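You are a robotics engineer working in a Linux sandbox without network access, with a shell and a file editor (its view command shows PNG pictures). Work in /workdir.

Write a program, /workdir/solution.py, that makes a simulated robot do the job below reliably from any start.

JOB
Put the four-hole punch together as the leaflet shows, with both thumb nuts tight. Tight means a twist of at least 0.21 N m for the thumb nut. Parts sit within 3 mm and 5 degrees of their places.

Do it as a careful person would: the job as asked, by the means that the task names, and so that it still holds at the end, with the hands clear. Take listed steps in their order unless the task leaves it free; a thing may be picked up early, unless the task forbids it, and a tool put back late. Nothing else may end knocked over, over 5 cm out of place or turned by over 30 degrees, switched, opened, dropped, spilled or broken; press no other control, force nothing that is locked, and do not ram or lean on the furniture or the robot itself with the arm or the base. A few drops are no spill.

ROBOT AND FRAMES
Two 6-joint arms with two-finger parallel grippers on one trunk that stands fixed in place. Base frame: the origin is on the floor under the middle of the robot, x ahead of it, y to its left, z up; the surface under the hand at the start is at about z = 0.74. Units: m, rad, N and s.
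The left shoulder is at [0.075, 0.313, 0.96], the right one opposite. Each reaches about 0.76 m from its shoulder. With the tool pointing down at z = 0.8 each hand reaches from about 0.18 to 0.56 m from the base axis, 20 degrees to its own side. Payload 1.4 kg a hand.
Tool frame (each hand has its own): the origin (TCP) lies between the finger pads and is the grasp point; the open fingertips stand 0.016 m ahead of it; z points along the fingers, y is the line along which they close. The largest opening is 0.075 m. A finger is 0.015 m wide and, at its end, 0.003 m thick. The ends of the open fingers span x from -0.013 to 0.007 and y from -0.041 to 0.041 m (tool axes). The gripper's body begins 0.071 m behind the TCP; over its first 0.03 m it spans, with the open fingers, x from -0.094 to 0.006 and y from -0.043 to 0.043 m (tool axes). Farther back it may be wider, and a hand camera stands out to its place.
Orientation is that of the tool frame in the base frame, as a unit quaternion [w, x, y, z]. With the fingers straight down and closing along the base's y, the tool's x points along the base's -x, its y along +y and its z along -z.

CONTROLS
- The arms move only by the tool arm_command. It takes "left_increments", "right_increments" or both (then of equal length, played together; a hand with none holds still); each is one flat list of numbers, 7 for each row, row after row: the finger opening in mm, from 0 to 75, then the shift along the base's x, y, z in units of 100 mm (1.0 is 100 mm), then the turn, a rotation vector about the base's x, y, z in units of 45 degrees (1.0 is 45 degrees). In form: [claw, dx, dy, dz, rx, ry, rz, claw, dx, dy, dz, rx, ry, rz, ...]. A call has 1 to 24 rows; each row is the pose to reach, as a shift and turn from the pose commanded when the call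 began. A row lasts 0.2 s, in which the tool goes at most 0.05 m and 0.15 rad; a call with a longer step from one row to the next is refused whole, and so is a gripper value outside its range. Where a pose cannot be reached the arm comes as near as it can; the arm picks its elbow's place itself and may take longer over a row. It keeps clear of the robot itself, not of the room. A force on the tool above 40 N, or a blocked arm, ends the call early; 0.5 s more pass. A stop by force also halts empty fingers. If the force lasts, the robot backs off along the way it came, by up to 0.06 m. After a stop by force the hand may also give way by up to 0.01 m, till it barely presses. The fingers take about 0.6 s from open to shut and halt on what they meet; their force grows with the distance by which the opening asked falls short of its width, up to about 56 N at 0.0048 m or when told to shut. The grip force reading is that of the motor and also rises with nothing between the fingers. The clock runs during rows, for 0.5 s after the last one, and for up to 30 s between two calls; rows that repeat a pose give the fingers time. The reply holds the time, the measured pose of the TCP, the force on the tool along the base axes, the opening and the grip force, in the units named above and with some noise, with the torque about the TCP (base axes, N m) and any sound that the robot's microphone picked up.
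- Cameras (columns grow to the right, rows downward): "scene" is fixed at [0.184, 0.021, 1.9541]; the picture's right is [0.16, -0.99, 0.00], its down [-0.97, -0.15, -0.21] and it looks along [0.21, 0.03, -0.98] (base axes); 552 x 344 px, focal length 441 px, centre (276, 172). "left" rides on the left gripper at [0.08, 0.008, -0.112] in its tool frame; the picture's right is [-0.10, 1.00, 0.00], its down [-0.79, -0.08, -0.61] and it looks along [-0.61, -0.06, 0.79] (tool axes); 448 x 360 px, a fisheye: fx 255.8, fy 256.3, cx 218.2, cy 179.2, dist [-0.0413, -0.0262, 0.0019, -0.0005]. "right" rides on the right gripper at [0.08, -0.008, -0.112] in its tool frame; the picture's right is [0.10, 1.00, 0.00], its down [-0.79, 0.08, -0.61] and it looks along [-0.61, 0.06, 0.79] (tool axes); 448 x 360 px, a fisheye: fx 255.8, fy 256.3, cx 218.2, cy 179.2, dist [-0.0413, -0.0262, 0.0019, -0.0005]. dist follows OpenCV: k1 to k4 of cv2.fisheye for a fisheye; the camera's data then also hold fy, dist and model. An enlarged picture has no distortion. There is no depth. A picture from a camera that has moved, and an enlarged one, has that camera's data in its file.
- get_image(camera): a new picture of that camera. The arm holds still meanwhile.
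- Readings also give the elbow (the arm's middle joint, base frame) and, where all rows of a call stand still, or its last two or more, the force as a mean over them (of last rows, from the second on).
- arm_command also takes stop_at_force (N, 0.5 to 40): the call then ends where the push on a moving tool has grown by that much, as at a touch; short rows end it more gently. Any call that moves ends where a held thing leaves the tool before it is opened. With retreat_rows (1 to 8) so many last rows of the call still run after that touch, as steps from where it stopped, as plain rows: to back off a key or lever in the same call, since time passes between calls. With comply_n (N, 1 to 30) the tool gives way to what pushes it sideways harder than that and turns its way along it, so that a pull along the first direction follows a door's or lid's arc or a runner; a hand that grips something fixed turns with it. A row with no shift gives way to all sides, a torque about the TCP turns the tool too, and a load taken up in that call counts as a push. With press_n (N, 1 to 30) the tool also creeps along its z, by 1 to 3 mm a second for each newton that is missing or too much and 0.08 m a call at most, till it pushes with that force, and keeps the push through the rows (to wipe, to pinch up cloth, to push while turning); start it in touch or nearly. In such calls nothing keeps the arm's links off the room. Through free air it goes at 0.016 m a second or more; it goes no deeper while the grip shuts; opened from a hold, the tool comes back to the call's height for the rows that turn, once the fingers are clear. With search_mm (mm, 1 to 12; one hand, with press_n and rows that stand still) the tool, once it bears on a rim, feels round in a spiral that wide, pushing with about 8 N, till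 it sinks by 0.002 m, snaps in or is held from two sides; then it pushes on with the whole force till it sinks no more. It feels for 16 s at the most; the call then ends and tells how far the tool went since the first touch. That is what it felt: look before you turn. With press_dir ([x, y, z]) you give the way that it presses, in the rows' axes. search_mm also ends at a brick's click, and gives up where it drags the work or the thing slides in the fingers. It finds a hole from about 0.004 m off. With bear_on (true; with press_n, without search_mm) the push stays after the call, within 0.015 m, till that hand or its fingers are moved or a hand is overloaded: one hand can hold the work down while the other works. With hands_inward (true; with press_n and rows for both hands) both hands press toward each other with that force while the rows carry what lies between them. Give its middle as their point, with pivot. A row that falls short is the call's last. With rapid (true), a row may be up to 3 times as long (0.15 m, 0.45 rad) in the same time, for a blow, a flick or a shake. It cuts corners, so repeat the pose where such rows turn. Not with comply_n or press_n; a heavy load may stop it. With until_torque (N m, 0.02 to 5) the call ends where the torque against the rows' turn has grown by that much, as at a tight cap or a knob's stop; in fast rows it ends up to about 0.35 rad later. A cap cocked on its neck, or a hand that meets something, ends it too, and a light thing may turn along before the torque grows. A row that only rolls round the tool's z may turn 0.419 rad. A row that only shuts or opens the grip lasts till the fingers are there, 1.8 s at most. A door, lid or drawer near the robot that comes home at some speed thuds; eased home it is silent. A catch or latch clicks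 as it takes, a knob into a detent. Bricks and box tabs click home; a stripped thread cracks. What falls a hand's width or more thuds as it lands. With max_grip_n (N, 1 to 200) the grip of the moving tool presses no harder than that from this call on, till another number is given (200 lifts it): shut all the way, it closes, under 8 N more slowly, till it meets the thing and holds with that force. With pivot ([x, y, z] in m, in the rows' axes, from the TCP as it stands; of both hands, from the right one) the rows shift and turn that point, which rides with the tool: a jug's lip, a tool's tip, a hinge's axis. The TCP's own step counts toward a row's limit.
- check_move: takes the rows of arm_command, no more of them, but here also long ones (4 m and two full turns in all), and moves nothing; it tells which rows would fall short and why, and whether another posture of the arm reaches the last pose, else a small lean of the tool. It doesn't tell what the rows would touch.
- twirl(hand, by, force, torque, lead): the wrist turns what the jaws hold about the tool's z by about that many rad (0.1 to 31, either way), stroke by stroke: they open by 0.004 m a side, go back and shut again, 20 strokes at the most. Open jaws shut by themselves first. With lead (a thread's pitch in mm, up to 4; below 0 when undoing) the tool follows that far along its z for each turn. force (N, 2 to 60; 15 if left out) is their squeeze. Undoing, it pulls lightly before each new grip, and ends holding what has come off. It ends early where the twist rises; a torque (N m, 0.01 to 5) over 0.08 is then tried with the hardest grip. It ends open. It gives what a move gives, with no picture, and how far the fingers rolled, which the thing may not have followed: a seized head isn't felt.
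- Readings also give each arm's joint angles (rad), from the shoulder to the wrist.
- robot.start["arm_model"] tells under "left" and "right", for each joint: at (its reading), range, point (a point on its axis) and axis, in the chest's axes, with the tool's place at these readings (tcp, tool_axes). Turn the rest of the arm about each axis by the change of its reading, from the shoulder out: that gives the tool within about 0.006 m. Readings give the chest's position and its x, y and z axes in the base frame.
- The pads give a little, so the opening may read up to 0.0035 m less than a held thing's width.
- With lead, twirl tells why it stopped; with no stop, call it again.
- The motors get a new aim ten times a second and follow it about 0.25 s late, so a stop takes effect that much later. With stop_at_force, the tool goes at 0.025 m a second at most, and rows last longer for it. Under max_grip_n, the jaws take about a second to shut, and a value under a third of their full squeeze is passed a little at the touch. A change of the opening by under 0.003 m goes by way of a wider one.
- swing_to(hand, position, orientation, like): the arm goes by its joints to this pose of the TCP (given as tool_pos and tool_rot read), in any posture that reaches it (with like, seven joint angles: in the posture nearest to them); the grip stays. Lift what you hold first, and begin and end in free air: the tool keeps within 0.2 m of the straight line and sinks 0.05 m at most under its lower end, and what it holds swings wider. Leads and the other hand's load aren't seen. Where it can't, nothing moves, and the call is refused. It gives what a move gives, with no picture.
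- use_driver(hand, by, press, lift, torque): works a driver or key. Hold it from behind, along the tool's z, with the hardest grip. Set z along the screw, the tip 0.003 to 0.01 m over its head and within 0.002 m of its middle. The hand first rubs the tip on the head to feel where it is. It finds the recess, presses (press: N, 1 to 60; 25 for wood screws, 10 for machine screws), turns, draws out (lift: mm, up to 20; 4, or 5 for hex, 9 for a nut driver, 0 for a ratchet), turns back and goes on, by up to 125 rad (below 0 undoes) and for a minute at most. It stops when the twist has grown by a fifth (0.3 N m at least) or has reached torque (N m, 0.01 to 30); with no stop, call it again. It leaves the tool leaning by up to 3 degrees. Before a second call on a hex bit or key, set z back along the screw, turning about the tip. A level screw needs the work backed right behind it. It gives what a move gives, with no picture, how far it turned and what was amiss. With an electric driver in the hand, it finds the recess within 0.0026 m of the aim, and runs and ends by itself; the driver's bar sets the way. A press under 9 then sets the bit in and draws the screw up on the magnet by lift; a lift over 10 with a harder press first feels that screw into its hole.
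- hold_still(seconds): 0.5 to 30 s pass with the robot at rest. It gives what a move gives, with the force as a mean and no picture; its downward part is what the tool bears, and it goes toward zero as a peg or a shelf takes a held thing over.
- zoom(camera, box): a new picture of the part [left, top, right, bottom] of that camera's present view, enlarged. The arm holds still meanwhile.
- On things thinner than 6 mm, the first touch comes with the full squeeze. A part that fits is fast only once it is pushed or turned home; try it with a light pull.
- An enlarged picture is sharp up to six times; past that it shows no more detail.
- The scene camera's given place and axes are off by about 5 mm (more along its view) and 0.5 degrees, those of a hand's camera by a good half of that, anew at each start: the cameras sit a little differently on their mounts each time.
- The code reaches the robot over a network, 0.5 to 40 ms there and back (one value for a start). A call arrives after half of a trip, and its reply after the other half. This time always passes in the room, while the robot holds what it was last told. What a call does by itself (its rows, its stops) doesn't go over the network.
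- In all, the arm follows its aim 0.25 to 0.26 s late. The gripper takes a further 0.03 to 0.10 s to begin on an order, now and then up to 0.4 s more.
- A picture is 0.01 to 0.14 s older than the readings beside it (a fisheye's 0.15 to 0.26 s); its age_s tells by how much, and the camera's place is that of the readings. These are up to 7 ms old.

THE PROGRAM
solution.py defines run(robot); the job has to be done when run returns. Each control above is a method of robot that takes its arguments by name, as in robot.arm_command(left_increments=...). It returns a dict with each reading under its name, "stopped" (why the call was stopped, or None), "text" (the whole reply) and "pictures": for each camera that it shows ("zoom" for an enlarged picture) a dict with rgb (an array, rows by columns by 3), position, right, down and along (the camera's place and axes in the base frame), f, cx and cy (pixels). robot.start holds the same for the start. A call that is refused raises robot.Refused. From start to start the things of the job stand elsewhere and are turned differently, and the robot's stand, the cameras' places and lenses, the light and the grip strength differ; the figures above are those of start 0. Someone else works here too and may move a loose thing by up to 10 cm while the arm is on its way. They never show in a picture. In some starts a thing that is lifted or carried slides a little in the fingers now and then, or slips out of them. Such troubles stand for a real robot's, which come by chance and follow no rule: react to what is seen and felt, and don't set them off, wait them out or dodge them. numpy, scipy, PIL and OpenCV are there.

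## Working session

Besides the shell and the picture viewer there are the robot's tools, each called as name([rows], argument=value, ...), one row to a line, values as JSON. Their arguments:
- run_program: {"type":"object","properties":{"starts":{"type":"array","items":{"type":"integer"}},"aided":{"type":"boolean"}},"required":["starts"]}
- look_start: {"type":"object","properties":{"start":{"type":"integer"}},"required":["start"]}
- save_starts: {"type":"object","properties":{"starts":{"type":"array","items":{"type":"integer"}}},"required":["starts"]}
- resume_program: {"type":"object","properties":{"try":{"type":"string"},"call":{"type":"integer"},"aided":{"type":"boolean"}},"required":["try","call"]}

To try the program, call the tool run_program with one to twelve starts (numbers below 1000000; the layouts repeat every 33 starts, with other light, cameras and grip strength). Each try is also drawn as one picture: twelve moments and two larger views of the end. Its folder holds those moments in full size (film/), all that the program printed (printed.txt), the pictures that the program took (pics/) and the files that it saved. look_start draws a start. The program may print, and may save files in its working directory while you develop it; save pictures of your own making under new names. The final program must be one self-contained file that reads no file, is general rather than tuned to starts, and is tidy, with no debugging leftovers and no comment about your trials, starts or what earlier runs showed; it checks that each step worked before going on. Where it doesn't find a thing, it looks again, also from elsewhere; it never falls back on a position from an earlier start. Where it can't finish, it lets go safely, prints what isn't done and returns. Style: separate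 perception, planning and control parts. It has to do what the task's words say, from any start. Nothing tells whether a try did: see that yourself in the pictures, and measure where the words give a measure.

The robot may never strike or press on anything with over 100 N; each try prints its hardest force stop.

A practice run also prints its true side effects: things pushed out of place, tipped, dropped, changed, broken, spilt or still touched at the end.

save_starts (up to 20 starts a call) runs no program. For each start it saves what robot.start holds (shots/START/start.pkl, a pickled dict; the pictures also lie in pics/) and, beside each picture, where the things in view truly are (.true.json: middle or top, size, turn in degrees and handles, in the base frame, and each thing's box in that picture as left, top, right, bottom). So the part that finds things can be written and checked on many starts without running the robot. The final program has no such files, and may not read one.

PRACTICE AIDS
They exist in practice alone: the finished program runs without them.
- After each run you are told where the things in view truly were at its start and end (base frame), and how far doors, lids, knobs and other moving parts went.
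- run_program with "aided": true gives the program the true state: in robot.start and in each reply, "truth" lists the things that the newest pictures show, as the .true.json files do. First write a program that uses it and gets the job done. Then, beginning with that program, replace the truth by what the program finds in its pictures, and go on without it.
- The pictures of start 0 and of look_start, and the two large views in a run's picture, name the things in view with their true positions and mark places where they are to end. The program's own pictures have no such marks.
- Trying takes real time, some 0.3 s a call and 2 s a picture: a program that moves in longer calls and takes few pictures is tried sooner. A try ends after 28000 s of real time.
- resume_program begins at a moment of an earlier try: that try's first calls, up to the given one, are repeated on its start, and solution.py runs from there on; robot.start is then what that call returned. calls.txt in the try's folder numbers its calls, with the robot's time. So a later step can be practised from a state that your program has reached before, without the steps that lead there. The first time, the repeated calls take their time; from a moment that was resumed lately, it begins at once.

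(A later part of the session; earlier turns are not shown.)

```bash
cd /workdir; cat src/g_arm.py src/h_scene.py
```

```text
from f_plan import *  #DBG


# =============================================================================
# Control: one arm
# =============================================================================

class Setback(Exception):
    """Something went wrong that another try may put right."""


class Stopped(Setback):
    """The robot ended a move early."""


def picture_pose(picture):
    """The pose of a picture's camera as the robot gives it."""
    left, _, right = np.linalg.svd(np.array([picture["right"], picture["down"], picture["along"]], float).T)
    return pose(left @ right, picture["position"])


class Arm:
    """Moves one arm by true poses, and takes pictures with its camera."""

    ROW_SHIFT, ROW_TURN, ROWS = 45 * MM, 0.13, 24
    DITHER = np.array([0.6, 0.7, -0.8, 1.0, 0.8, 0.8])
    FULL_GRIP = 200
    SLACK = np.array([0.0055, 0.0065, 0.0065, 0.008, 0.008, 0.006])
    STIFFNESS = np.array([80.0, 80.0, 80.0, 10.0, 10.0, 10.0])

    def __init__(self, robot, side):
        self.robot, self.side = robot, side
        self.reply = robot.start
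        self.lens = robot.start["pictures"][side]
        self.kinematics = Kinematics(robot.start["arm_model"][side], robot.start["chest position"])
        self.given_mount = inverse(self.read) @ picture_pose(self.lens)
        self.model = ArmModel(self.kinematics, self.given_mount)
        self.outward = np.sign(self.kinematics.shoulder[1])
        self.rest = pose(tool_rotation(1.45 * self.outward, 0), [0.1, 0.6 * self.outward, 1.0])
        self.aim, self.goal, self.grip = self.read, self.tool, OPEN
        self.burden, self.trim = 0.0, np.zeros(6)

    def reading(self, name):
        return self.reply[f"{self.side}_{name}"]

    @property
    def read(self):
        rotation = Rotation.from_quat(self.reading("tool_rot"), scalar_first=True)
        return pose(rotation.as_matrix(), self.reading("tool_pos"))

    @property
    def tool(self):
        return self.model.true(self.read)

    @property
    def opening(self):
        return self.reading("gripper_width")

    # -- moving ---------------------------------------------------------------

    def aims(self, tools, push=np.zeros(3), extra=0.0):
        """What to command so that the soft joints stand at true tool poses and exert a push.

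        The extra is added to the joints' angles.
        """
        postures = self.model.posture(tools)
        torques = self.kinematics.jacobian(postures)[..., 3:] @ (push + self.burden * UP)[..., None]
        postures = postures + torques[..., 0] / self.STIFFNESS + self.trim + extra
        return self.kinematics.forward(postures.clip(self.kinematics.low + 0.005, self.kinematics.high - 0.005))

    def call(self, control, **arguments):
        try:
            self.reply = control(**arguments)
        except self.robot.Refused as refusal:
            raise Setback(f"the {self.side} arm's move was refused: {refusal}") from refusal
        if self.reply["stopped"]:
            self.aim, self.goal = self.read, self.tool
            raise Stopped(f"the {self.side} arm was stopped: {self.reply['stopped']}")

    def play(self, aims, goal, grip=None, **options):
        """Run rows through aims that lead to a true pose."""
        self.grip = self.grip if grip is None else grip
        for first in range(0, len(aims), self.ROWS):
            chunk = np.asarray(aims[first:first + self.ROWS])
            twists = twist_between(self.aim, chunk)
            rows = np.c_[np.full(len(chunk), self.grip / MM), twists[:, 3:] * 10, twists[:, :3] * 4 / np.pi]
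            self.call(self.robot.arm_command, **{f"{self.side}_increments": rows.ravel().tolist()}, **options)
            self.aim = chunk[-1]
        self.goal = goal

    def swing(self, goal):
        """Go by the joints to a true pose; this also tells the robot afresh where the aim is."""
        aim = self.aims(goal)
        quaternion = Rotation.from_matrix(aim[:3, :3]).as_quat(scalar_first=True)
        self.call(self.robot.swing_to, hand=self.side, position=aim[:3, 3].tolist(), orientation=quaternion.tolist(),
                  like=self.kinematics.readings(self.kinematics.backward(aim)).tolist())
        self.aim, self.goal = aim, goal

    def paced(self, path, speed):
        """Rows along a dense path of aims that start and end gently."""
        path = np.concatenate([self.aim[None], path])
        twists = twist_between(path[:-1], path[1:])
        step = min(self.ROW_SHIFT, 0.2 * speed)
        cost = np.maximum(np.linalg.norm(twists[:, 3:], axis=1) / step,
                          np.linalg.norm(twists[:, :3], axis=1) / self.ROW_TURN)
        way = np.r_[0, np.cumsum(cost + 1e-9)]
        pace = np.ones(int(np.ceil(way[-1])) + 1)
        pace[[0, -1]] = 0.5
        marks = np.cumsum(pace) / pace.sum() * way[-1]
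        index = np.clip(np.searchsorted(way, marks) - 1, 0, len(twists) - 1)
        part = (marks - way[index]) / (way[index + 1] - way[index])
        return twisted(path[index], twists[index] * part[:, None])

    def follow(self, path, speed=0.15, grip=None, settle=False, press=0.0, **options):
        """Move along a dense path of true poses, pressing down with a force, and come to rest.

        To settle, every joint is rocked ever less about its aim, so that friction leaves it there.
        """
        rocking = 0.015 * np.repeat((-1.0) ** np.arange(8) * np.linspace(1, 0.25, 8), 2) if settle else [0.0]
        rest = self.aims(path[-1], -press * UP, np.outer(np.r_[rocking, 0.0], self.DITHER))
        self.play(np.concatenate([self.paced(self.aims(path, -press * UP), speed), rest]), path[-1], grip, **options)

    def glide(self, goal, speed=0.08, **options):
        """Move straight to a true pose."""
        self.follow(line(self.goal, goal), speed, **options)

    def rise(self, height, speed=0.08, **options):
        self.glide(raised(self.goal, height), speed, **options)

    def trace(self, tools, pushes=np.zeros(3), **options):
        """Go through true poses, one in each row, aiming ahead by what the joints' friction keeps back."""
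        postures = self.model.posture(np.concatenate([self.goal[None], tools]))
        lead = self.SLACK * np.clip(np.gradient(postures, axis=0)[1:] / 5e-4, -1, 1)
        aims = self.aims(tools, pushes, lead)
        self.play(np.concatenate([aims, aims[-1:]]), tools[-1], **options)

    def land(self, goal, speed=0.04, press=0.0):
        """Move straight and closely to a true pose nearby, ending with a push."""
        twist = twist_between(self.goal, goal)
        rows = 2 + int(max(np.linalg.norm(twist[3:]) / (0.2 * speed), np.linalg.norm(twist[:3]) / 0.05))
        parts = np.arange(1, rows + 1)[:, None] / rows
        self.trace(twisted(self.goal, parts * twist), -press * parts ** 3 * UP)

    def travel(self, goal, relief, load=None, **options):
        """Go over everything on the table to a true pose; the load is a part at its pose in the tool frame."""
        points = [Gripper.finger_skin(OPEN), Gripper.body_skin(self.model.mount)]
        if load:
            points.append(carry(load.place, load.shape.skin))
        path = route(self.model, relief, self.goal, goal, np.vstack(points))
        self.follow(path, 0.17 if load else 0.22, **options)
        if np.abs(self.kinematics.backward(self.aim) - self.kinematics.backward(self.read)).max() > 0.12:
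            log('DESYNC', twist_between(self.aim, self.read) * 1e3, self.kinematics.backward(self.aim), self.kinematics.backward(self.read))  #DBG
            self.swing(goal)

    def park(self, relief):
        if np.linalg.norm(self.goal[:3, 3] - self.rest[:3, 3]) > 0.08:
            self.travel(self.rest, relief)

    def pause(self, seconds=0.5):
        self.reply = self.robot.hold_still(seconds=seconds)

    def set_grip(self, grip, **options):
        self.play([self.aim], self.goal, grip, **options)

    def balance(self):
        """Make up for what a load still draws the settled joints off their aim."""
        miss = self.model.posture(self.goal) - self.kinematics.backward(self.read)
        log('balance', miss * 1e3, 'weight', self.burden + miss[1:4] * self.STIFFNESS[1:4] / self.kinematics.jacobian(self.model.posture(self.goal))[1:4, 5])  #DBG
        self.trim = self.trim + miss.clip(-0.05, 0.05)

    def feel(self, touch, pivot, radius, press, drag, swing=0.0, rows=47):
        """Rub a held part on its seat in a widening spiral, so that it drops in.

        The tool pose of the first touch is given; the part also swings about the upright through the pivot.
        The push leans ahead by the drag that the rubbing is expected to meet.
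        """
        row = np.arange(rows)
        size = np.clip(np.minimum((row + 1) / (rows - 4), (rows - 2 - row) / 3), 0, 1)
        shifts = radius * size[:, None] * about(2, row * 2 * np.pi / 9)[..., 0]
        turns = shift(pivot) @ pose(about(2, swing * size * np.sin(row * 2 * np.pi / 5.6))) @ shift(-pivot)
        drags = drag * unit(np.gradient(shifts, axis=0)) * (size > 0)[:, None]
        self.trace(shift(shifts) @ turns @ touch, drags - press * UP)

    def wiggle(self, goal, press=0.0):
        """Move slowly to a true pose in small level circles, so that a sliding part doesn't bind."""
        twist = twist_between(self.goal, goal)
        rows = 4 + int(np.linalg.norm(twist[3:]) / (1.3 * MM))
        row = np.arange(1, rows + 1)
        circles = 1.0 * MM * about(2, row * np.pi / 2.5)[..., 0] * (row < rows - 1)[:, None]
        self.trace(shift(circles) @ twisted(self.goal, row[:, None] / rows * twist), -press * UP)

    def release(self, opening):
        """Take all strain off the joints where they stand, and open the fingers."""
        self.burden, self.trim = 0.0, np.zeros(6)
        self.glide(self.tool, 0.05)
        self.set_grip(opening, max_grip_n=self.FULL_GRIP)

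    # -- looking --------------------------------------------------------------

    def zoom(self, box):
        return self.robot.zoom(camera=self.side, box=[float(edge) for edge in box])["pictures"]["zoom"]

    def shoot(self, boxes):
        pictures = [self.zoom(box) for box in boxes]
        read = picture_pose(pictures[-1]) @ inverse(self.given_mount)
        return Shot(self.model, self.kinematics.backward(read), self.opening, pictures)

    def box_around(self, point, width):
        """The square of the fisheye picture that takes in so wide a field around a point."""
        x, y, z = carry(inverse(self.tool @ self.model.mount), point)
        angle = min(np.arctan2(np.hypot(x, y), z), 1.2)
        bent = angle * np.polyval(np.r_[self.lens["dist"][::-1], 1], angle ** 2)
        middle = np.array([self.lens["cx"], self.lens["cy"]]) + self.lens["f"] * bent * unit(np.array([x, y]))
        size = np.array(np.shape(self.lens["rgb"])[1::-1])
        half = np.clip(self.lens["f"] * np.arctan2(width / 2, np.linalg.norm([x, y, z])), 38, 140)
        middle = np.clip(middle, half, size - half)
        return np.r_[middle - half, middle + half]

    def look(self, point, width):
        return self.shoot([self.box_around(point, width)])

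    def pose_at(self, bearing, radius, height, yaw, pitch):
        """A tool pose given from the shoulder, with angles counted toward the arm's own side."""
        x, y, _ = self.kinematics.shoulder + radius * about(2, self.outward * bearing)[:, 0]
        return pose(tool_rotation(self.outward * (bearing + yaw), pitch), [x, y, height])
from g_arm import *  #DBG


# =============================================================================
# The job: what lies where
# =============================================================================

class Unfinished(Exception):
    """The job can't be carried on."""


class Scene:
    """Keeps track of the things on the table by looking at them with the hands' cameras."""

    # Bearing, radius, height, yaw and pitch of the poses from which an arm surveys its half of the table.
    VIEWPOINTS = ((0.9, 0.24, 0.9, -1.2, 0.2), (0.7, 0.24, 0.94, -0.6, 0.1), (0.5, 0.4, 0.94, -1.2, -0.1),
                  (0.5, 0.48, 0.9, -1.2, 0.3), (0.3, 0.52, 0.94, -0.6, 0.5), (0.3, 0.48, 0.94, 1.2, 0.5),
                  (0.3, 0.36, 0.94, 0.9, 0.1), (-0.2, 0.36, 0.9, 1.2, 0.2), (-0.2, 0.52, 0.94, 0.3, 0.5),
                  (-0.2, 0.44, 0.94, -1.2, 0.1), (-0.5, 0.48, 0.94, -0.9, 0.4), (-0.8, 0.32, 0.98, 0.9, -0.1))
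    TILES = ((30, 30, 230, 230), (206, 30, 406, 230))

    def __init__(self, arms):
        self.arms = arms
        self.things = [Thing(TRUNK, on_table(0, 0, 0))]
        self.bare = None
        self.vacated = []

    def all(self, *kinds):
        return [thing for thing in self.things if thing.kind in kinds]

    def besides(self, *things):
        return [thing for thing in self.things if thing not in things]

    @property
    def base(self):
        return self.all(BASE)[0]

    @property
    def punch(self):
        return [self.base] + [thing for thing in self.things if thing.seated]

    def doubts(self, thing):
        """How often a part has been missed at a thing's place."""
        return sum(np.linalg.norm((point - thing.middle)[:2]) < 12 * MM for point in self.vacated)

    def searchable(self):
        """A mask of the table top and a little more, without the places where parts were missed again and again."""
        chart = Chart(2 * MM)
        mask = cv2.dilate(np.uint8(self.bare), chart.disc(16 * MM))
        for point in self.vacated:
            if sum(np.linalg.norm((other - point)[:2]) < 12 * MM for other in self.vacated) > 2:
                cv2.circle(mask, chart.pixels(point).astype(int).tolist(), 8, 0, -1)
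        return mask > 0

    def first_shots(self, arm):
        """Survey an arm's half of the table, and find its camera's mount and its wrist's offsets."""
        shots, mounted = [], False
        for viewpoint in self.VIEWPOINTS:
            arm.swing(arm.pose_at(*viewpoint))
            if not mounted:
                arm.set_grip(55 * MM)
                arm.pause()
                mounted = fit_mount(arm.look(arm.tool[:3, 3], 90 * MM))
                arm.set_grip(OPEN)
            arm.pause()
            shots.append(arm.shoot(self.TILES))
        arm.swing(arm.rest)
        arm.model.table = table_colour(views_of(shots))
        align_wrist(arm.model, shots)
        return shots

    def survey(self):
        """Find everything, and the arms' errors with it."""
        for arm in self.arms:
            arm.swing(arm.rest)
        shots = [shot for arm in self.arms for shot in self.first_shots(arm)]
        self.things += find_bars([arm.model for arm in self.arms], shots, self.things)
        if not self.all(BASE):
            raise Unfinished("the base isn't seen")
        self.things += find_racks(shots, self.things)
        self.things += filter(None, [find_leaflet(shots, self.things)])
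        self.bare = bare_table(shots)
        self.things += find_small_parts(shots, self.things, self.missing(), self.searchable())
        for t in self.things: log('thing', t.kind.name, t.middle * 1e3, 'yaw %.0f tilt %.0f' % (np.degrees(yaw_of(t.place)), np.degrees(t.tilt)))  #DBG
        for a in self.arms: log('errors', a.model.errors * 1e3)  #DBG

    def clear_for(self, model):
        """Take the other arm out of the way of the one with this model, and return the latter."""
        arm, other = self.arms if self.arms[0].model is model else self.arms[::-1]
        other.park(Relief(self.things))
        return arm

    def look_round(self, arm):
        """Survey an arm's half of the table again."""
        shots = []
        self.clear_for(arm.model)
        arm.travel(arm.pose_at(*self.VIEWPOINTS[0]), Relief(self.things), grip=OPEN)
        for viewpoint in self.VIEWPOINTS:
            arm.swing(arm.pose_at(*viewpoint))
            arm.pause()
            shots.append(arm.shoot(self.TILES))
        return shots

    def missing(self):
        """How many of each kind of part are not accounted for."""
        counts = {kind: kind.count - len(self.all(kind)) for kind in BARS + SMALL_PARTS}
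        return {kind: count for kind, count in counts.items() if count}

    def arms_nearest(self, thing):
        return sorted(self.arms, key=lambda arm: -arm.outward * thing.middle[1])

    def search(self, kind, gone):
        """Forget the parts that have gone, and look for all that are missing until those of a kind turn up."""
        gone, shots = [thing for thing in gone if thing in self.things], []
        self.vacated += [thing.middle for thing in gone]
        kinds = {kind} | {thing.kind for thing in gone}
        for arm in self.arms_nearest((gone or [self.base])[0]):
            shots += self.look_round(arm)
            self.things = self.besides(*gone)
            keep('search', shots, things=[(t.kind.name, t.place, t.seated) for t in self.things]); DBG['n'] += 1; before = list(self.things)  #DBG
            for bar in BARS:
                if bar in self.missing():
                    self.things += filter(None, [find_bar(shots, bar, self.things, self.searchable())])
            self.things += find_small_parts(shots, self.things, self.missing(), self.searchable())
            for t in self.besides(*before): log('found', t.kind.name, t.middle * 1e3, 'tilt %.0f' % np.degrees(t.tilt), truth_near(t))  #DBG
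            if not kinds & set(self.missing()):
                return

    def find_punch(self):
        """Look where the punch stands now."""
        punch, shots = self.punch, []
        for arm in self.arms_nearest(self.base):
            shots += self.look_round(arm)
            keep('punch', shots, things=[(t.kind.name, t.place, t.seated) for t in self.things]); DBG['n'] += 1  #DBG
            motion = find_punch(shots, punch, self.besides(*punch), self.searchable())
            if motion is not None:
                for thing in punch:
                    thing.place = motion @ thing.place
                return
```

```bash
cd /workdir; cat src/i_handling.py
```

```text
from h_scene import *  #DBG


# =============================================================================
# The job: taking a part up and fitting it
# =============================================================================

@dataclass(frozen=True)
class Step:
    """A step of the leaflet: where along the base its parts go, and how high their lower faces then lie.

    A part first meets its seat at the depth above that, and is lined up by the bar of the given kind.
    Where the seat is shallow, the part first touches a face beside it: so far along and across the bar, so high.
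    """

    kind: Kind
    spots: tuple
    level: float
    depth: float
    bar: Kind
    beside: tuple = ()

    def seat(self, bar, spot):
        """A seat's pose, given the pose of the bar."""
        return bar @ shift([spot * MM, 0, self.level - (38 * MM if self.bar is GUIDE else 0)])


STEPS = (Step(DIE, HOLES, 9 * MM, 7 * MM, BASE, (13, 0, 7)),
         Step(BED, (0,), 16 * MM, 49 * MM, BASE),
         Step(COLLAR, STUDS, 26 * MM, 39 * MM, BASE),
         Step(GUIDE, (0,), 38 * MM, 27 * MM, BASE),
         Step(NUT, STUDS, 54 * MM, 11 * MM, BASE),
         Step(SPRING, HOLES, 51 * MM, 3 * MM, GUIDE, (11, 0, 3)),
         Step(PIN, HOLES, 40 * MM, 11 * MM, GUIDE, (21, 0, 14)),
         Step(HANDLE, (0,), 83 * MM, 6 * MM, GUIDE, (0, 7, 6)))


class Missing(Setback):
    """A part isn't where it was thought to be."""


class Misfit(Setback):
    """The punch isn't where it was thought to be, or doesn't take a part."""


class Handling:
    """One arm's dealings with one part, from taking it up to letting it go."""

    def __init__(self, scene, arm, thing):
        self.scene, self.arm, self.thing, self.kind = scene, arm, thing, thing.kind
        self.others = scene.besides(thing)
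        self.relief = Relief(self.others)
        self.held = None

    @property
    def carried(self):
        """The held part where it now is."""
        return Thing(self.kind, self.arm.tool @ self.held.place)

    @property
    def holding(self):
        return self.arm.grip == 0 and -6 * MM < self.arm.opening - self.kind.width < 1.5 * MM

    def opening_at(self, tool):
        return opening_for(self.arm.model, self.relief, tool, self.kind)

    def approach(self, tool):
        """Look at the part on the way down to a tool pose, and return that pose for where the part truly is."""
        arm, thing = self.arm, self.thing
        width = 75 * MM if self.kind.small else 0.4
        arm.travel(raised(tool, 0.1), Relief(self.scene.things), grip=OPEN)
        shots = [arm.look(thing.middle, width)]
        hover = next(height for height in np.arange(HOVER, 0.11, 0.01) if height > 0.09 or Relief(
            self.scene.things).room(arm.model, raised(tool, height)[None], OPEN)[0] > 2 * MM)
        arm.glide(raised(tool, hover), 0.12)
        shots.append(arm.look(thing.middle, width))
        keep('pre', shots, kind=self.kind.name, place=thing.place)  #DBG
        place = (small_part_closely if self.kind.small else bar_closely)(views_of(shots), thing, self.others)
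        show('pre', views_of(shots), [Thing(self.kind, thing.place if place is None else place)])  #DBG
        if place is None:
            if not self.scene.doubts(thing):
                raise Missing(f"the {self.kind.name} has gone from its place", thing)
            return tool
        motion = place @ inverse(thing.place)
        log(' delta', twist_between(thing.place, place) * 1e3, truth_near(Thing(self.kind, place)))  #DBG
        thing.place = place
        if np.linalg.norm(turn_vector(motion)) > 0.2:
            raise Setback(f"the {self.kind.name} lies differently")
        return motion @ tool

    def take(self, tool):
        """Grip the part and lift it."""
        arm = self.arm
        opening = self.opening_at(tool)
        tool = self.approach(tool)
        arm.glide(raised(tool, 25 * MM), settle=True, grip=opening)
        arm.land(tool, 0.05)
        arm.set_grip(0)
        log(' closed', arm.opening, arm.reading('gripper_force'), 'miss', twist_between(arm.tool, tool) * 1e3)  #DBG
        if not self.holding:
            raise Missing(f"the fingers missed the {self.kind.name}", self.thing)
        self.held = Thing(self.kind, inverse(arm.tool) @ self.thing.place)
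        self.held.place[1, 3] -= self.held.bulk[1]
        arm.burden = self.kind.weight
        arm.rise(30 * MM)
        self.look_in_hand()

    def rake(self, stroke):
        """Draw the part along with the shut fingertips."""
        arm = self.arm
        tool = self.approach(stroke.tool)
        arm.set_grip(0)
        arm.glide(raised(tool, 20 * MM), settle=True)
        arm.land(tool)
        arm.land(shift(stroke.way) @ tool, 0.03)
        log(' raked', stroke.way * 1e3, twist_between(arm.goal, arm.tool) * 1e3, arm.reading('wrist_force'))  #DBG
        self.thing.place = shift(40 * MM * unit(stroke.way)) @ self.thing.place
        arm.land(raised(shift(-6 * MM * unit(stroke.way)) @ arm.goal, 12 * MM))
        arm.rise(HOVER)

    def look_in_hand(self):
        """See how the part sits in the fingers."""
        if not self.holding:
            raise Setback(f"the {self.kind.name} has slipped from the fingers")
        width = 2.2 * max(self.kind.width, 0.6 * self.kind.shape.height) + 10 * MM if self.kind.small else 0.3
        shot = self.arm.look(self.carried.middle, width)
        keep('held', [shot], kind=self.kind.name, place=self.held.place)  #DBG
        fit = pose_in_hand(shot, self.held)
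        log(' held', self.held.middle * 1e3, twist_between(self.held.place, fit.place) * 1e3, '%.2f' % fit.share, truth_near(Thing(self.kind, shot.tool @ fit.place)))  #DBG
        if fit.share > 0.4:
            self.held.place = fit.place

    def tool_for(self, station):
        cost, tool = setting_down(self.arm.model, self.relief, self.held, station)
        if np.isinf(cost):
            raise Setback(f"the {self.kind.name} can't be put down as it is held")
        return tool

    def bring(self, tool):
        """Carry the part to a tool pose."""
        self.arm.travel(tool, self.relief, self.held, settle=not self.kind.small)
        if not self.kind.small:
            self.arm.balance()

    def let_go(self):
        self.thing.place, self.held = self.carried.place, None
        self.arm.release(self.opening_at(self.arm.goal))
        self.arm.rise(HOVER)

    def put_aside(self, station):
        """Set the part down on the table."""
        self.bring(raised(self.tool_for(station), 25 * MM))
        self.look_in_hand()
        tool = self.tool_for(station)
        self.arm.glide(raised(tool, 8 * MM), settle=self.kind is PIN)
        self.arm.land(raised(tool, -3 * MM), 0.025, 1.0)
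        self.let_go()
        self.thing.place = min(station.place @ symmetries(self.kind),
                               key=lambda place: np.linalg.norm(twist_between(place, self.thing.place)))

    def give_up(self):
        """Put the part on the table if it is still held, and lift the empty hand."""
        arm = self.arm
        if self.held and self.holding:
            arm.rise(max(0, TABLE + 95 * MM - self.carried.corners[:, 2].min()), 0.04)
            self.look_in_hand()
            station = Planner([arm.model], self.thing, self.others, self.scene.bare).way_out(arm.model, self.held)
            if station is None:
                raise Unfinished(f"there is no room to put the {self.kind.name} down")
            self.put_aside(station)
            return
        if self.held:
            log(' lost at', self.carried.middle * 1e3, 'from', self.thing.middle * 1e3, 'opening', arm.opening)  #DBG
            self.thing.place, self.held = resting(self.carried, self.others), None
        arm.release(min(OPEN, max(arm.grip, self.kind.width + 8 * MM)))
        arm.rise(max(0, TABLE + 0.13 - arm.goal[2, 3]))


class Fitting:
    """Brings a held part onto its seat."""

    # For each try: by how much the aim lies farther from the camera, and the radius, push and drag of the rubbing.
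    TRIES = ((0, 5 * MM, 3.0, 1.5), (2 * MM, 6 * MM, 3.5, 2.2), (-2 * MM, 4 * MM, 3.0, 0.8),
             (-3 * MM, 8 * MM, 3.5, 2.0), (3 * MM, 7 * MM, 4.5, 3.5))
    PLAY = 1.5 * MM

    def __init__(self, handling, step, spot):
        self.handling, self.step, self.spot = handling, step, spot
        self.arm, self.kind = handling.arm, handling.kind
        bar = handling.scene.all(step.bar)[0]
        snug = DIE if step.bar is BASE else PIN
        marks = [thing for thing in handling.others if thing.seated and thing.kind is snug]
        offsets = [carry(inverse(bar.place), mark.place[:3, 3]) for mark in marks]
        self.bar = Thing(replace(bar.kind, shape=bar.shape.with_copies(snug.shape, offsets)), bar.place)
        self.punch = [thing for thing in handling.scene.punch if thing not in marks + [bar]]

    @property
    def seat(self):
        return self.step.seat(self.bar.place, self.spot)

    @property
    def clear(self):
        """The height over the seat at which the part is clear of everything."""
        return 37 * MM if self.kind is PIN else self.step.depth

    @property
    def sight_line(self):
        return unit(self.seat[:3, 3] - (self.arm.goal @ self.arm.model.mount)[:3, 3])

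    def look_at_bar(self, point, width, reach, hiding):
        """See where the bar that carries the seat lies from here."""
        shot = self.arm.look(point, width)
        spread = [0.005, 0.005, 1.5 * reach, reach, reach, 0.002]
        keep('ref', [shot], kind=self.kind.name, place=self.bar.place, hiding=[(t.kind.name, t.place) for t in hiding])  #DBG
        fit = locate(shot.views(), self.bar.shape, self.bar.place, spread, reach, self.punch + hiding)
        show('ref', shot.views(), [Thing(self.bar.kind, fit.place)] + self.punch + hiding, '%.2f' % fit.share)  #DBG
        log(' ref %.2f %.0f' % (fit.share, fit.length * 1e3), twist_between(self.seat, self.step.seat(fit.place, self.spot)) * 1e3, 'sd', np.sqrt(np.diag(np.linalg.inv(fit.information + np.diag(1 / np.square(spread))))) * 1e3)  #DBG
        if fit.share > 0.45:
            self.bar.place = fit.place
        return shot, fit.share > 0.45

    def find_bar(self, point, width):
        """Look for the bar with the part in hand, more widely if need be."""
        hiding = [self.handling.carried]
        if not any(self.look_at_bar(point, scale * width, scale * 7 * MM, hiding)[1] for scale in (1, 2)):
            raise Misfit("the punch isn't seen")

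    def seated_pose(self, now):
        """The part's pose on its seat that takes the least turn from a present one."""
        if not self.kind.small:
            return min(self.seat @ symmetries(self.kind), key=lambda place: np.abs(twist_between(place, now)).sum())
        flipped = now[2, 2] < 0
        upright = rotation_onto(now[:3, 2], -UP if flipped else UP) @ now[:3, :3]
        return pose(upright, self.seat[:3, 3] + flipped * self.kind.shape.height * UP)

    def tool(self):
        """The tool pose that puts the part on its seat."""
        held = self.handling.held.place
        return self.seated_pose(self.arm.goal @ held) @ inverse(held)

    def heights(self, part):
        """How far the part's two ends are above its seat, in the order of the studs."""
        ends = part.shape.middle + np.outer(STUDS, [not self.kind.small, 0, 0]) * MM
        ends = carry(inverse(self.seat) @ part.place, ends)
        return ends[ends[:, 0].argsort(), 2] - part.shape.middle[2]

    def gaps(self):
        """How far the held part's ends still are above its seat; a bar may have swung in the fingers."""
        if not (self.kind.small and self.handling.holding):
            self.handling.look_in_hand()
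        log('  gap', self.heights(self.handling.carried) * 1e3, rel(self.arm, self.tool(), self.handling.held), self.arm.reading('wrist_force'))  #DBG
        return self.heights(self.handling.carried)

    def to_one_side(self, tool, along, across):
        """A tool pose shifted along and across the bar, to the side with more room; inward if both have it."""
        ways = np.outer([-1, 1] if self.spot > 0 else [1, -1], self.seat[:3, :2] @ [along, across])
        return roomiest(self.arm.model, self.handling.relief, shift(ways) @ tool, self.handling.held)

    def arrive(self):
        """Bring the part over its seat; a bar, which would hide it, stops beside it first."""
        handling, seat = self.handling, self.seat
        hover = raised(handling.tool_for(Station(seat)), self.clear + 20 * MM)
        if self.kind.small:
            handling.bring(hover)
            return
        aside = self.to_one_side(hover, 0, 0.1)
        handling.bring(aside)
        self.find_bar(seat[:3, 3] + 0.1 * (aside - hover)[:3, 3], 0.3)
        self.arm.glide(raised(self.tool(), self.clear + 15 * MM), 0.12)

    def line_up(self):
        self.handling.look_in_hand()
        point = self.seat[:3, 3] + self.step.depth * UP
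        if self.kind.small:
            self.find_bar(point, 0.16)
        elif self.kind is GUIDE:
            self.look_at_bar(point, 0.3, 1.5 * MM, [self.handling.carried])

    def sound(self):
        """Touch the face beside the seat with the part, and put the seat where that shows it to be.

        A single picture errs mostly along its line of sight, so the seat moves partly along that.
        """
        arm, (along, across, height) = self.arm, np.multiply(self.step.beside, MM)
        touch = self.to_one_side(raised(self.tool(), height), along, across)
        above = max(self.clear, height) - height + 9 * MM
        arm.follow(np.concatenate([line(arm.goal, raised(touch, above)),
                                   line(raised(touch, above), raised(touch, 8 * MM))]), 0.08)
        for beyond in (6 * MM, 11 * MM):
            arm.land(raised(touch, -beyond), 0.025)
            misses = self.gaps() - height
            if misses.mean() > 3.5 * MM - beyond:
                break
        else:
            raise Misfit(f"the {self.kind.name} finds nothing beside its seat")
        arm.glide(raised(touch, misses.mean() + above))
        ray = self.sight_line
        slide = (misses.mean() + self.PLAY) * ray[2] / (ray[2] ** 2 + 0.4) * ray[:2] * self.kind.small
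        log('  sound', misses * 1e3, 'ray', ray * 100, 'slide', slide * 1e3)  #DBG
        lean = -np.diff(misses)[0] / np.ptp(STUDS) / MM * self.seat[:3, 1]
        self.bar.place = twisted(self.seat, np.r_[lean, slide, misses.mean()]) @ inverse(self.seat) @ self.bar.place

    def below(self, height):
        """The tool pose straight under or over the present one that has the part so high over its seat."""
        tool, held = self.tool(), self.handling.held
        drift = self.handling.carried.middle - carry(tool @ held.place, held.shape.middle)
        return shift(np.r_[drift[:2], height]) @ tool

    def sink(self):
        """Follow the part down for as long as it goes, and stays level; return the height of its upper end."""
        gaps = self.gaps()
        while gaps.min() > 2 * MM and np.ptp(gaps) < 14 * MM and gaps.max() < self.step.depth - 4 * MM:
            goal, before = self.below(max(gaps.mean() - 18 * MM, -5 * MM if self.kind is PIN else -3 * MM)), gaps
            if self.kind.small:
                self.arm.land(goal, 0.04, 1.0)
            else:
                self.arm.wiggle(goal, 0.5)
            gaps = self.gaps()
            if before.max() - gaps.max() < 3 * MM:
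                break
        return gaps.max()

    def find_way_in(self, farther, radius, press, drag):
        """Lower the part, and rub it about if it doesn't drop in at once; True once it is in its seat."""
        arm, depth = self.arm, self.step.depth
        inside = depth - min(8 * MM, depth / 2)
        home = shift(farther * unit(self.sight_line * [1, 1, 0])) @ self.tool()
        arm.glide(raised(home, self.clear + 6 * MM), settle=True)
        log('  settled', rel(arm, self.tool(), self.handling.held))  #DBG
        if self.clear > depth:
            arm.land(raised(home, self.clear - 7 * MM), 0.02)
            if self.gaps().max() > self.clear - 3.5 * MM:
                return False
        arm.land(raised(home, depth - 7 * MM), 0.025, 0.5)
        top = self.sink()
        if top > inside:
            touch = raised(home, depth if self.step.beside else np.clip(top, depth - 6 * MM, depth + 6 * MM))
            arm.feel(touch, self.handling.carried.middle, radius, press, drag, 0 if self.kind.small else 0.03)
            arm.land(self.below(min(top, depth + 6 * MM) - 7 * MM), 0.02, 0.5)
            top = self.sink()
        if self.kind is PIN and top < -4 * MM:
            spring = min(self.handling.scene.all(SPRING), key=lambda t: np.linalg.norm(t.middle - self.seat[:3, 3]))
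            raise Missing("a spring has gone from its seat", spring)
        return top < inside

    def fit(self):
        self.arrive()
        for way in self.TRIES:
            self.line_up()
            if self.step.beside:
                self.sound()
            if self.find_way_in(*way):
                self.handling.let_go()
                return
            self.arm.glide(self.below(self.clear + 20 * MM))
        raise Misfit(f"the {self.kind.name} doesn't go into its seat")

    def look_at_part(self):
        """The part as it lies after it was let go; None if it isn't seen near its seat."""
        seat = self.seated_pose(self.handling.thing.place)
        part = Thing(self.kind, seat)
        shot, _ = self.look_at_bar(part.middle, 0.13 if self.kind.small else 0.35, 3 * MM, [part])
        views, others, seat = shot.views(), self.punch + [self.bar], self.seated_pose(seat)
        keep('done', [shot], kind=self.kind.name, place=seat, bar=self.bar.place)  #DBG
        if self.kind.small:
            fit = locate(views, part.shape, seat, [0.03] * 3 + [0.003, 0.003, 0.0005], 4 * MM, others)
        else:
            ends = grid(*[np.arange(0, self.step.depth + 4 * MM, 2.5 * MM)] * 2)
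            twists = np.c_[np.outer(-np.diff(ends) / np.ptp(STUDS) / MM, self.seat[:3, 1]), np.outer(ends.mean(1), UP)]
            scores = edge_scores(views, part.shape, seat, twists, 2 * MM, others)
            fits = [refine(views, part.shape, twisted(seat, twist), [0.03] * 3 + [0.002, 0.002, 0.003], 2 * MM, others)
                    for twist in twists[np.r_[0, np.argsort(-scores)[:3]]]]
            fit = max(fits, key=lambda fit: fit.share)
        show('done', views, [Thing(self.kind, fit.place)], '%.2f' % fit.share)  #DBG
        log(' done %.2f' % fit.share, twist_between(seat, fit.place) * 1e3, self.heights(Thing(self.kind, fit.place)) * 1e3, truth_near(Thing(self.kind, fit.place)))  #DBG
        return Thing(self.kind, fit.place) if fit.share > (0.3 if self.kind.small else 0.5) else None

    def look_from_elsewhere(self):
        """Turn the hand a little about the seat, and look at the part again."""
        arm = self.arm
        tools = spun(raised(arm.goal, 15 * MM), self.seat[:3, 3], np.array([0.5, -0.5, 0]))
        tools = tools[np.isfinite(strain(arm.model, tools)) & (Relief(self.handling.scene.things).room(
            arm.model, tools, OPEN) > 4 * MM)]
        if len(tools):
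            arm.rise(15 * MM)
            arm.glide(tools[0], grip=OPEN)
        return self.look_at_part()

    def push_down(self, part):
        """Push the higher end of a bar that sticks on the studs down with the shut fingers."""
        arm, lookout, heights = self.arm, self.arm.goal, self.heights(part)
        side = (-1, 1)[heights.argmax()] * np.sign(part.place[:3, 0] @ self.seat[:3, 0])
        relief = Relief(self.handling.others + [part])
        tool = pressing(arm.model, relief, carry(part.place, [80 * MM * side, 0, part.shape.boxes[0, 2, 1]]))
        if tool is not None:
            arm.travel(raised(tool, 15 * MM), relief, grip=0)
            arm.land(raised(tool, -min(heights.max(), 20 * MM) - 5 * MM), 0.03, 3.0)
            log('  pushed', twist_between(tool, arm.tool) * 1e3, arm.reading('wrist_force'))  #DBG
            arm.glide(raised(tool, 25 * MM))
            arm.glide(lookout, grip=OPEN)

    def check(self):
        """Make sure that the part lies on its seat; a bar that sticks on the way is helped down."""
        thing = self.handling.thing
        part = self.look_at_part() or self.look_from_elsewhere()
        for _ in range(4 if self.kind in (BED, GUIDE) else 0):
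            if part and self.heights(part).max() > 2.5 * MM:
                self.push_down(part)
                part = self.look_at_part() or self.look_from_elsewhere()
        if part is None:
            raise Missing(f"the {self.kind.name} isn't seen on its seat", thing)
        if self.heights(part).max() > 4.5 * MM:
            thing.place = part.place
            raise Setback(f"the {self.kind.name} isn't down on its seat")
```

```bash
cd /workdir; cat src/j_nuts.py src/y_job.py src/z_run.py dev/dbg.py; cat dev/ed.py dev/ev.sh; ls dev exp
```

```text
from i_handling import *  #DBG


class Screwing(Fitting):
    """Starts a thumb nut on its stud, runs it down stroke by stroke, and tightens it."""

    LEAD = 1.25 * MM
    MOST_TURNS = 11
    WIDE = NUT.width + 16 * MM
    LIGHT_GRIP = 15
    # The joints' friction adds up to 0.1 N m to the twist that is read.
    AIMED_TWIST, LEAST_TWIST = 0.42, 0.34

    def stroke(self, tool):
        """The poses that a tool pose takes on the widest stroke about the stud, a quarter radian apart."""
        point = self.seat[:3, 3]
        first, last = widest_stroke(self.arm.model, self.handling.relief, tool, point, self.WIDE)
        if first - last < 1.2 or angle_between(tool[:3, 2], -UP) > 0.38:
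            raise Setback("the thumb nut can't be turned as it is held")
        angles = np.linspace(first, last, 2 + int((first - last) / 0.25))
        return raised(spun(tool, point, angles), (angles - first) / (2 * np.pi) * self.LEAD)

    def arrive(self):
        tool = self.stroke(self.handling.tool_for(Station(self.seat)))[0]
        self.handling.bring(raised(tool, self.clear + 20 * MM))

    def note(self, text):  #DBG
        a = self.arm; log('  nut', text, 'open %.1f' % (a.opening * 1e3), 'grip', a.reading('gripper_force'), 'moment', a.reading('moment'), 'tcp', (a.tool[:3, 3] - self.seat[:3, 3]) * 1e3, 'yaw %.1f' % np.degrees(yaw_of(a.tool)))  #DBG

    def start_thread(self):
        """Set the nut on the stud and turn it until a light pull no longer lifts it; return the stroke."""
        arm, depth = self.arm, self.step.depth
        for attempt, (farther, radius, press, drag) in enumerate(self.TRIES[:4]):
            self.line_up()
            stroke = self.stroke(self.tool())
            tools = shift(farther * unit(self.sight_line * [1, 1, 0]) + (depth - 3 * MM) * UP) @ stroke
            arm.follow(raised(tools[:1], 9 * MM), settle=True)
            arm.land(tools[0], 0.02, 1.5)
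            self.note('landed')  #DBG
            if attempt:
                arm.feel(raised(tools[0], 3 * MM), self.seat[:3, 3], 0.7 * radius, press, drag, rows=23)
                self.note('felt')  #DBG
            arm.trace(np.concatenate([line(a, b)[[4, 9]] for a, b in zip(tools, tools[1:])]), -2.0 * UP)
            self.note('turned %d' % len(tools))  #DBG
            before = arm.tool
            arm.land(raised(before, 9 * MM), 0.02)
            self.note('pulled')  #DBG
            if arm.tool[2, 3] - before[2, 3] < 3.5 * MM:
                arm.land(before)
                return raised(stroke, 2 * MM)
            arm.rise(17 * MM)
            arm.follow(raised(tools[::-1], 23 * MM))
        raise Misfit("the thumb nut doesn't take on its thread")

    def turn_back(self, tools, force):
        """Let the nut go, and grip it again at the start of a stroke."""
        arm = self.arm
        arm.release(self.WIDE)
        now = np.linalg.norm(twist_between(arm.goal, tools), axis=1).argmin()
        arm.play(arm.aims(np.concatenate([tools[now::-1], tools[:1]])), tools[0], rapid=True)
        arm.set_grip(0, max_grip_n=force)
        if not self.handling.holding:
            raise Missing("the thumb nut has come off its stud", self.handling.thing)

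    def run_down(self, tools):
        """Turn the nut through a stroke with a light grip; False if the twist rose on the way."""
        self.turn_back(tools, self.LIGHT_GRIP)
        try:
            self.arm.play(self.arm.aims(tools[1:]), tools[-1], rapid=True, until_torque=0.2)
        except Stopped:
            self.note('stopped')  #DBG
            return False
        self.note('stroke')  #DBG
        return True

    def tighten(self, tools):
        """Turn the nut in small steps with the hardest grip; True once the twist shows that it is tight."""
        arm, twists = self.arm, []
        self.turn_back(tools, arm.FULL_GRIP)
        for tool in spun(tools[0], self.seat[:3, 3], -0.04 * np.arange(1, 26)):
            arm.play([arm.aims(tool)] * 2, tool)
            twists.append(arm.reading("moment")[2])
            if twists[-1] > self.AIMED_TWIST:
                break
        log('  twists', twists); self.note('tight')  #DBG
        return twists[-1] > self.AIMED_TWIST or np.mean(twists[-3:]) > self.LEAST_TWIST

    def fit(self):
        self.arrive()
        tools = self.start_thread()
        self.handling.thing.place, self.handling.held = self.seat, None
        strokes = int(2 * np.pi * self.MOST_TURNS / (0.24 * len(tools)))
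        tight = any(not self.run_down(tools) and self.tighten(tools) for _ in range(strokes)) or self.tighten(tools)
        self.arm.release(self.WIDE)
        self.arm.rise(HOVER)
        if not tight:
            raise Unfinished("a thumb nut doesn't come tight")
from j_nuts import *  #DBG


# =============================================================================
# The job: the leaflet's steps
# =============================================================================

class Job:
    """Works through the steps, and tries again after a setback."""

    MOST_MOVES = 10

    def __init__(self, scene):
        self.scene = scene
        self.handling = None

    def seats(self, step):
        """The free seats of a step, by their spots."""
        bar = self.scene.base.place @ shift([0, 0, 38 * MM * (step.bar is GUIDE)])
        taken = [thing.place for thing in self.scene.all(step.kind) if thing.seated]
        seats = {spot: step.seat(bar, spot) for spot in step.spots}
        return {spot: seat for spot, seat in seats.items() if not any(np.allclose(seat, place) for place in taken)}

    def open_steps(self):
        return [step for step in STEPS if self.seats(step)]

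    def choose(self, step, goals):
        """The loose part that is the easiest to bring to a goal, and its first move or stroke."""
        scene = self.scene
        planners = [Planner([arm.model for arm in scene.arms], thing, scene.besides(thing), scene.bare)
                    for thing in scene.all(step.kind) if not thing.seated]
        choices = [(planner.first_move(goals), planner.thing) for planner in planners]
        if step.kind.small and not any(move for move, _ in choices):
            choices = [(planner.raking(), planner.thing) for planner in planners]
        if not any(move for move, _ in choices):
            raise Missing(f"no {step.kind.name} is within reach", *[planner.thing for planner in planners])
        return min((choice for choice in choices if choice[0]), key=lambda choice: choice[0].cost)

    def fit(self, step, spot):
        """Fit the held part; should it slip, it may still have dropped into its seat."""
        handling = self.handling
        fitting = (Screwing if step.kind is NUT else Fitting)(handling, step, spot)
        try:
            fitting.fit()
        except Setback:
            if handling.holding or handling.held is None or step.kind not in (BED, GUIDE, COLLAR):
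                raise
            if np.linalg.norm((handling.carried.middle - fitting.seat[:3, 3])[:2]) > 15 * MM:
                raise
            handling.give_up()
        fitting.check()

    def move_one(self, step):
        """Bring one part nearer to a free seat; True if it now sits there."""
        seats = self.seats(step)
        goals = {spot: Station(seat, final=True) for spot, seat in seats.items()}
        move, thing = self.choose(step, list(goals.values()))
        arm = self.scene.clear_for(move.model)
        log('PICK', step.kind.name, arm.side, thing.middle * 1e3, 'tilt %.0f' % np.degrees(thing.tilt), 'cost %.1f' % move.cost, 'pitch %.0f' % np.degrees(np.arccos(-move.tool[2, 2])), 'rake' if isinstance(move, Stroke) else 'final' if move.station.final else 'relay')  #DBG
        self.handling = Handling(self.scene, arm, thing)
        if isinstance(move, Stroke):
            self.handling.rake(move)
        elif not move.station.final:
            self.handling.take(move.tool)
            self.handling.put_aside(move.station)
        else:
            self.handling.take(move.tool)
            spot = next(spot for spot, goal in goals.items() if goal is move.station)
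            self.fit(step, spot)
            thing.place, thing.seated = seats[spot], True
            log('SEATED', step.kind.name, spot)  #DBG
        self.handling = None
        return thing.seated

    def empty_hand(self):
        if self.handling:
            self.handling.give_up()
            self.handling = None

    def recover(self, setback):
        """Empty the hand after a setback, and look for what has gone."""
        self.empty_hand()
        if isinstance(setback, Misfit):
            self.scene.find_punch()
        if isinstance(setback, Missing):
            self.scene.search(self.open_steps()[0].kind, setback.args[1:])

    def assemble(self):
        setback, moves = None, 0
        while self.open_steps():
            try:
                if setback:
                    self.recover(setback)
                setback = None
                moves = 0 if self.move_one(self.open_steps()[0]) else moves + 1
            except Setback as trouble:
                log('SETBACK', trouble.args[0])  #DBG
                setback, moves = trouble, moves + 1
            if moves > self.MOST_MOVES:
                raise Unfinished(setback.args[0] if setback else "a part can't be brought to its seat")

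    def stand_clear(self):
        """Put down whatever is held, and take both hands away from the punch."""
        for action in [self.empty_hand] * 2 + [lambda arm=arm: arm.park(Relief(self.scene.things))
                                               for arm in self.scene.arms]:
            try:
                action()
            except (Setback, Unfinished) as trouble:
                print(f"While standing clear: {trouble.args[0]}.")
def run(robot):
    scene = Scene([Arm(robot, side) for side in ("left", "right")])
    robot, scene = begin(robot); log('start', which_start(robot) if robot.truth else '?')  #DBG
    job = Job(scene)
    try:
        scene.survey()
        checkpoint('survey', scene)  #DBG
        job.assemble()
    except (Setback, Unfinished) as trouble:
        log('FAILED', trouble.args[0])  #DBG
        left = ", ".join(step.kind.name for step in (job.open_steps() if scene.all(BASE) else STEPS))
        print(f"Not finished: {trouble.args[0]}. Still to be fitted: {left}.")
    else:
        print("The punch is put together, and both thumb nuts are tight.")
    job.stand_clear()
    log('END', 'peak', peak()); checkpoint('end', scene)  #DBG
import os, pickle, time
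cv2.setNumThreads(1)
np.set_printoptions(precision=1, suppress=True, linewidth=200)
DBG = dict(n=0, robot=None, t=0.0, dir='.')
def log(*a):
    with open(DBG['dir'] + '/log.txt', 'a') as f: print('%5.0f %4.0f %4d' % (DBG['t'], time.process_time(), DBG.get('calls', 0)), *a, file=f)
def overlay(view, items=(), text=''):
    im = view.rgb.copy()
    edge = cv2.morphologyEx(view.masked.astype(np.uint8), cv2.MORPH_GRADIENT, np.ones((2, 2), np.uint8)) > 0
    im[edge] = (0, 160, 255)
    for k, t in enumerate(items):
        for u in Trace.of(view, t.shape, t.place, [o for o in items if o is not t]).pixels:
            cv2.circle(im, (int(u[0] * 8), int(u[1] * 8)), 5, [(255, 0, 255), (0, 255, 0), (0, 255, 255)][k % 3], -1, shift=3)
    cv2.putText(im, text, (3, 14), 0, 0.45, (255, 0, 0), 1)
    return im
def show(tag, views, items=(), text=''):
    DBG['n'] += 1
    os.makedirs(DBG['dir'] + '/dbg', exist_ok=True)
    ims = [overlay(v, items, text) for v in views]; h = max(i.shape[0] for i in ims)
    cv2.imwrite(DBG['dir'] + '/dbg/%04d_%s.jpg' % (DBG['n'], tag), np.hstack([np.pad(i, ((0, h - i.shape[0]), (0, 0), (0, 0))) for i in ims])[:, :, ::-1], [cv2.IMWRITE_JPEG_QUALITY, 85])
    return DBG['n']
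def dump(name, obj):
    os.makedirs(DBG['dir'] + '/dbg', exist_ok=True)
    pickle.dump(obj, open(DBG['dir'] + '/dbg/' + name + '.pkl', 'wb'))
class Spy:
    def __init__(s, robot): s.r = robot; s.start = robot.start; s.Refused = robot.Refused; s.truth = robot.start.get('truth'); DBG['calls'] = 0
    def __getattr__(s, k):
        def f(**kw):
            DBG['calls'] += 1
            r = getattr(s.r, k)(**kw); DBG['t'] = r.get('time', DBG['t']); s.truth = r.get('truth', s.truth); s.last = r
            extra = [l for l in r.get('text', '').split('\n') if k not in ('zoom', 'get_image') and not l.startswith(('left_', 'right_', 'time', 'chest')) and l.strip() and 'joints allow' not in l]
            if extra: log('  reply', k, extra)
            return r
        return f

def KINDS(): return {k.name: k for k in BARS + SMALL_PARTS + (DIE_RACK, PIN_RACK, LEAFLET, TRUNK)}
TRUE_NAMES = {'base': 'punch base', 'paper bed': 'paper bed', 'handle bar': 'press bar', 'guide bar': 'guide bar', 'die': 'punch die', 'spring': 'return spring', 'pin': 'punch pin', 'collar': 'spacer collar', 'thumb nut': 'thumb nut'}
def truth_near(thing):
    T = [t for t in (DBG['robot'].truth or []) if t['name'] == TRUE_NAMES.get(thing.kind.name)]
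    if not T: return 'no truth'
    t = min(T, key=lambda t: np.linalg.norm(t['centre'] - thing.middle))
    return 'truth %s tilt %s yaw %s err %s' % (np.multiply(t['centre'], 1e3), t.get('tilt'), t.get('yaw'), (thing.middle - t['centre']) * 1e3)
def checkpoint(tag, scene, **extra):
    n = DBG['calls']; log('CHECKPOINT', tag, 'call', n)
    dump('ck_%s' % tag, dict(call=n, extra=extra, start=DBG['start'], bare=np.packbits(scene.bare), things=[(t.kind.name, t.place, t.seated) for t in scene.things],
         arms=[(a.model.errors, a.model.mount, a.model.table, a.aim, a.grip, a.goal, a.burden, a.trim, {k: v for k, v in a.reply.items() if k != 'pictures'}) for a in scene.arms]))
def begin(robot, resume=None):
    robot = DBG['robot'] = Spy(robot); DBG['start'] = robot.start
    if not resume: return robot, Scene([Arm(robot, s) for s in ('left', 'right')])
    D = pickle.load(open('/workdir/runs/%s/dbg/ck_%s.pkl' % resume, 'rb')); now = robot.start; DBG['start'] = robot.start = D['start']; DBG['calls'] = D['call']
    scene = Scene([Arm(robot, s) for s in ('left', 'right')])
    for a, d in zip(scene.arms, D['arms']):
        a.model.errors, a.model.mount, a.model.table, a.aim, a.grip = d[:5]; a.reply = d[-1]; a.goal = a.model.true(a.aim)
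        if len(d) > 6: a.goal, a.burden, a.trim = d[5:8]
    scene.things = [Thing(KINDS()[n], p, s) for n, p, s in D['things']]; scene.bare = np.unpackbits(D['bare']).reshape(Chart(.002).shape) > 0
    DBG['extra'] = D.get('extra')
    return robot, scene
def keep(tag, shots, **kw):
    dump('%s%04d' % (tag, DBG['n'] + 1), dict(shots=[(s.model.kinematics.shoulder[1] > 0, s.posture, s.opening, s.pictures) for s in shots], truth=DBG['robot'].truth, **kw))
def rel(arm, tool, held):
    place = tool @ held.place; t = twist_between(place, arm.tool @ held.place); R = place[:3, :3] if not held.kind.small else about(2, yaw_of(tool) + np.pi)
    return np.r_[t[:3] @ R, t[3:] @ R] * 1e3
def which_start(robot):
    T = robot.start.get('truth') or []; P = np.array([t['centre'] for t in T]); best = (9, -1)
    for s in range(20):
        import json; Q = json.load(open('/workdir/dev/starts.json'))[str(s)]
        d = np.median(np.linalg.norm(P[:, None] - np.array(Q), axis=2).min(1)); best = min(best, (d, s))
    return best[1]
def peak():
    import resource; return resource.getrusage(resource.RUSAGE_SELF).ru_maxrss // 1024
def sub(f,a,b):
    f='/workdir/src/'+f; s=open(f).read(); assert s.count(a)==1,(f,s.count(a),a); open(f,'w').write(s.replace(a,b))
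def between(f,a,b,new):
    f='/workdir/src/'+f; s=open(f).read(); i=s.index(a); j=s.index(b,i) if b else len(s); open(f,'w').write(s[:i]+new+s[j:])
#!/bin/bash
# ev.sh RUN START : condensed events
grep -E "PICK|SETBACK|SEATED|FAILED|DESYNC|stopped in|END" /workdir/runs/$1_start$2/log.txt | sed 's/reply arm_command.*stopped in/STOP/; s/; the commanded.*//' | cut -c1-150 | awk '{k=$4$5$6$7$8$9$10; if (k!=p) print; p=k}' | grep -v "SEATED" 
dev:
__pycache__
boot.py
boot2.py
cal1.py
cal2.py
cal3.py
cal4.py
cal5.py
calv.py
close.py
dbg.py
dims.py
ed.py
err1.py
err2.py
err3.py
ev.sh
fake.py
feelsim.py
fing.py
fit0.py
gam.py
kin.py
lib.py
meas.py
meas2.py
miss.py
mos.py
par.sh
pfit.py
pic.py
plan.py
plot.py
refs.py
shapefit.py
sheet.py
small.py
snd.py
starts.json
surv.py
trunk.py
truth.py
vis0.py

exp:
e1.py
e2.py
e3.py
e4.py
e5.py
e6.py
e7.py
e8.py
elbow.py
lag.py
proto.py
self.py
survey.py
```

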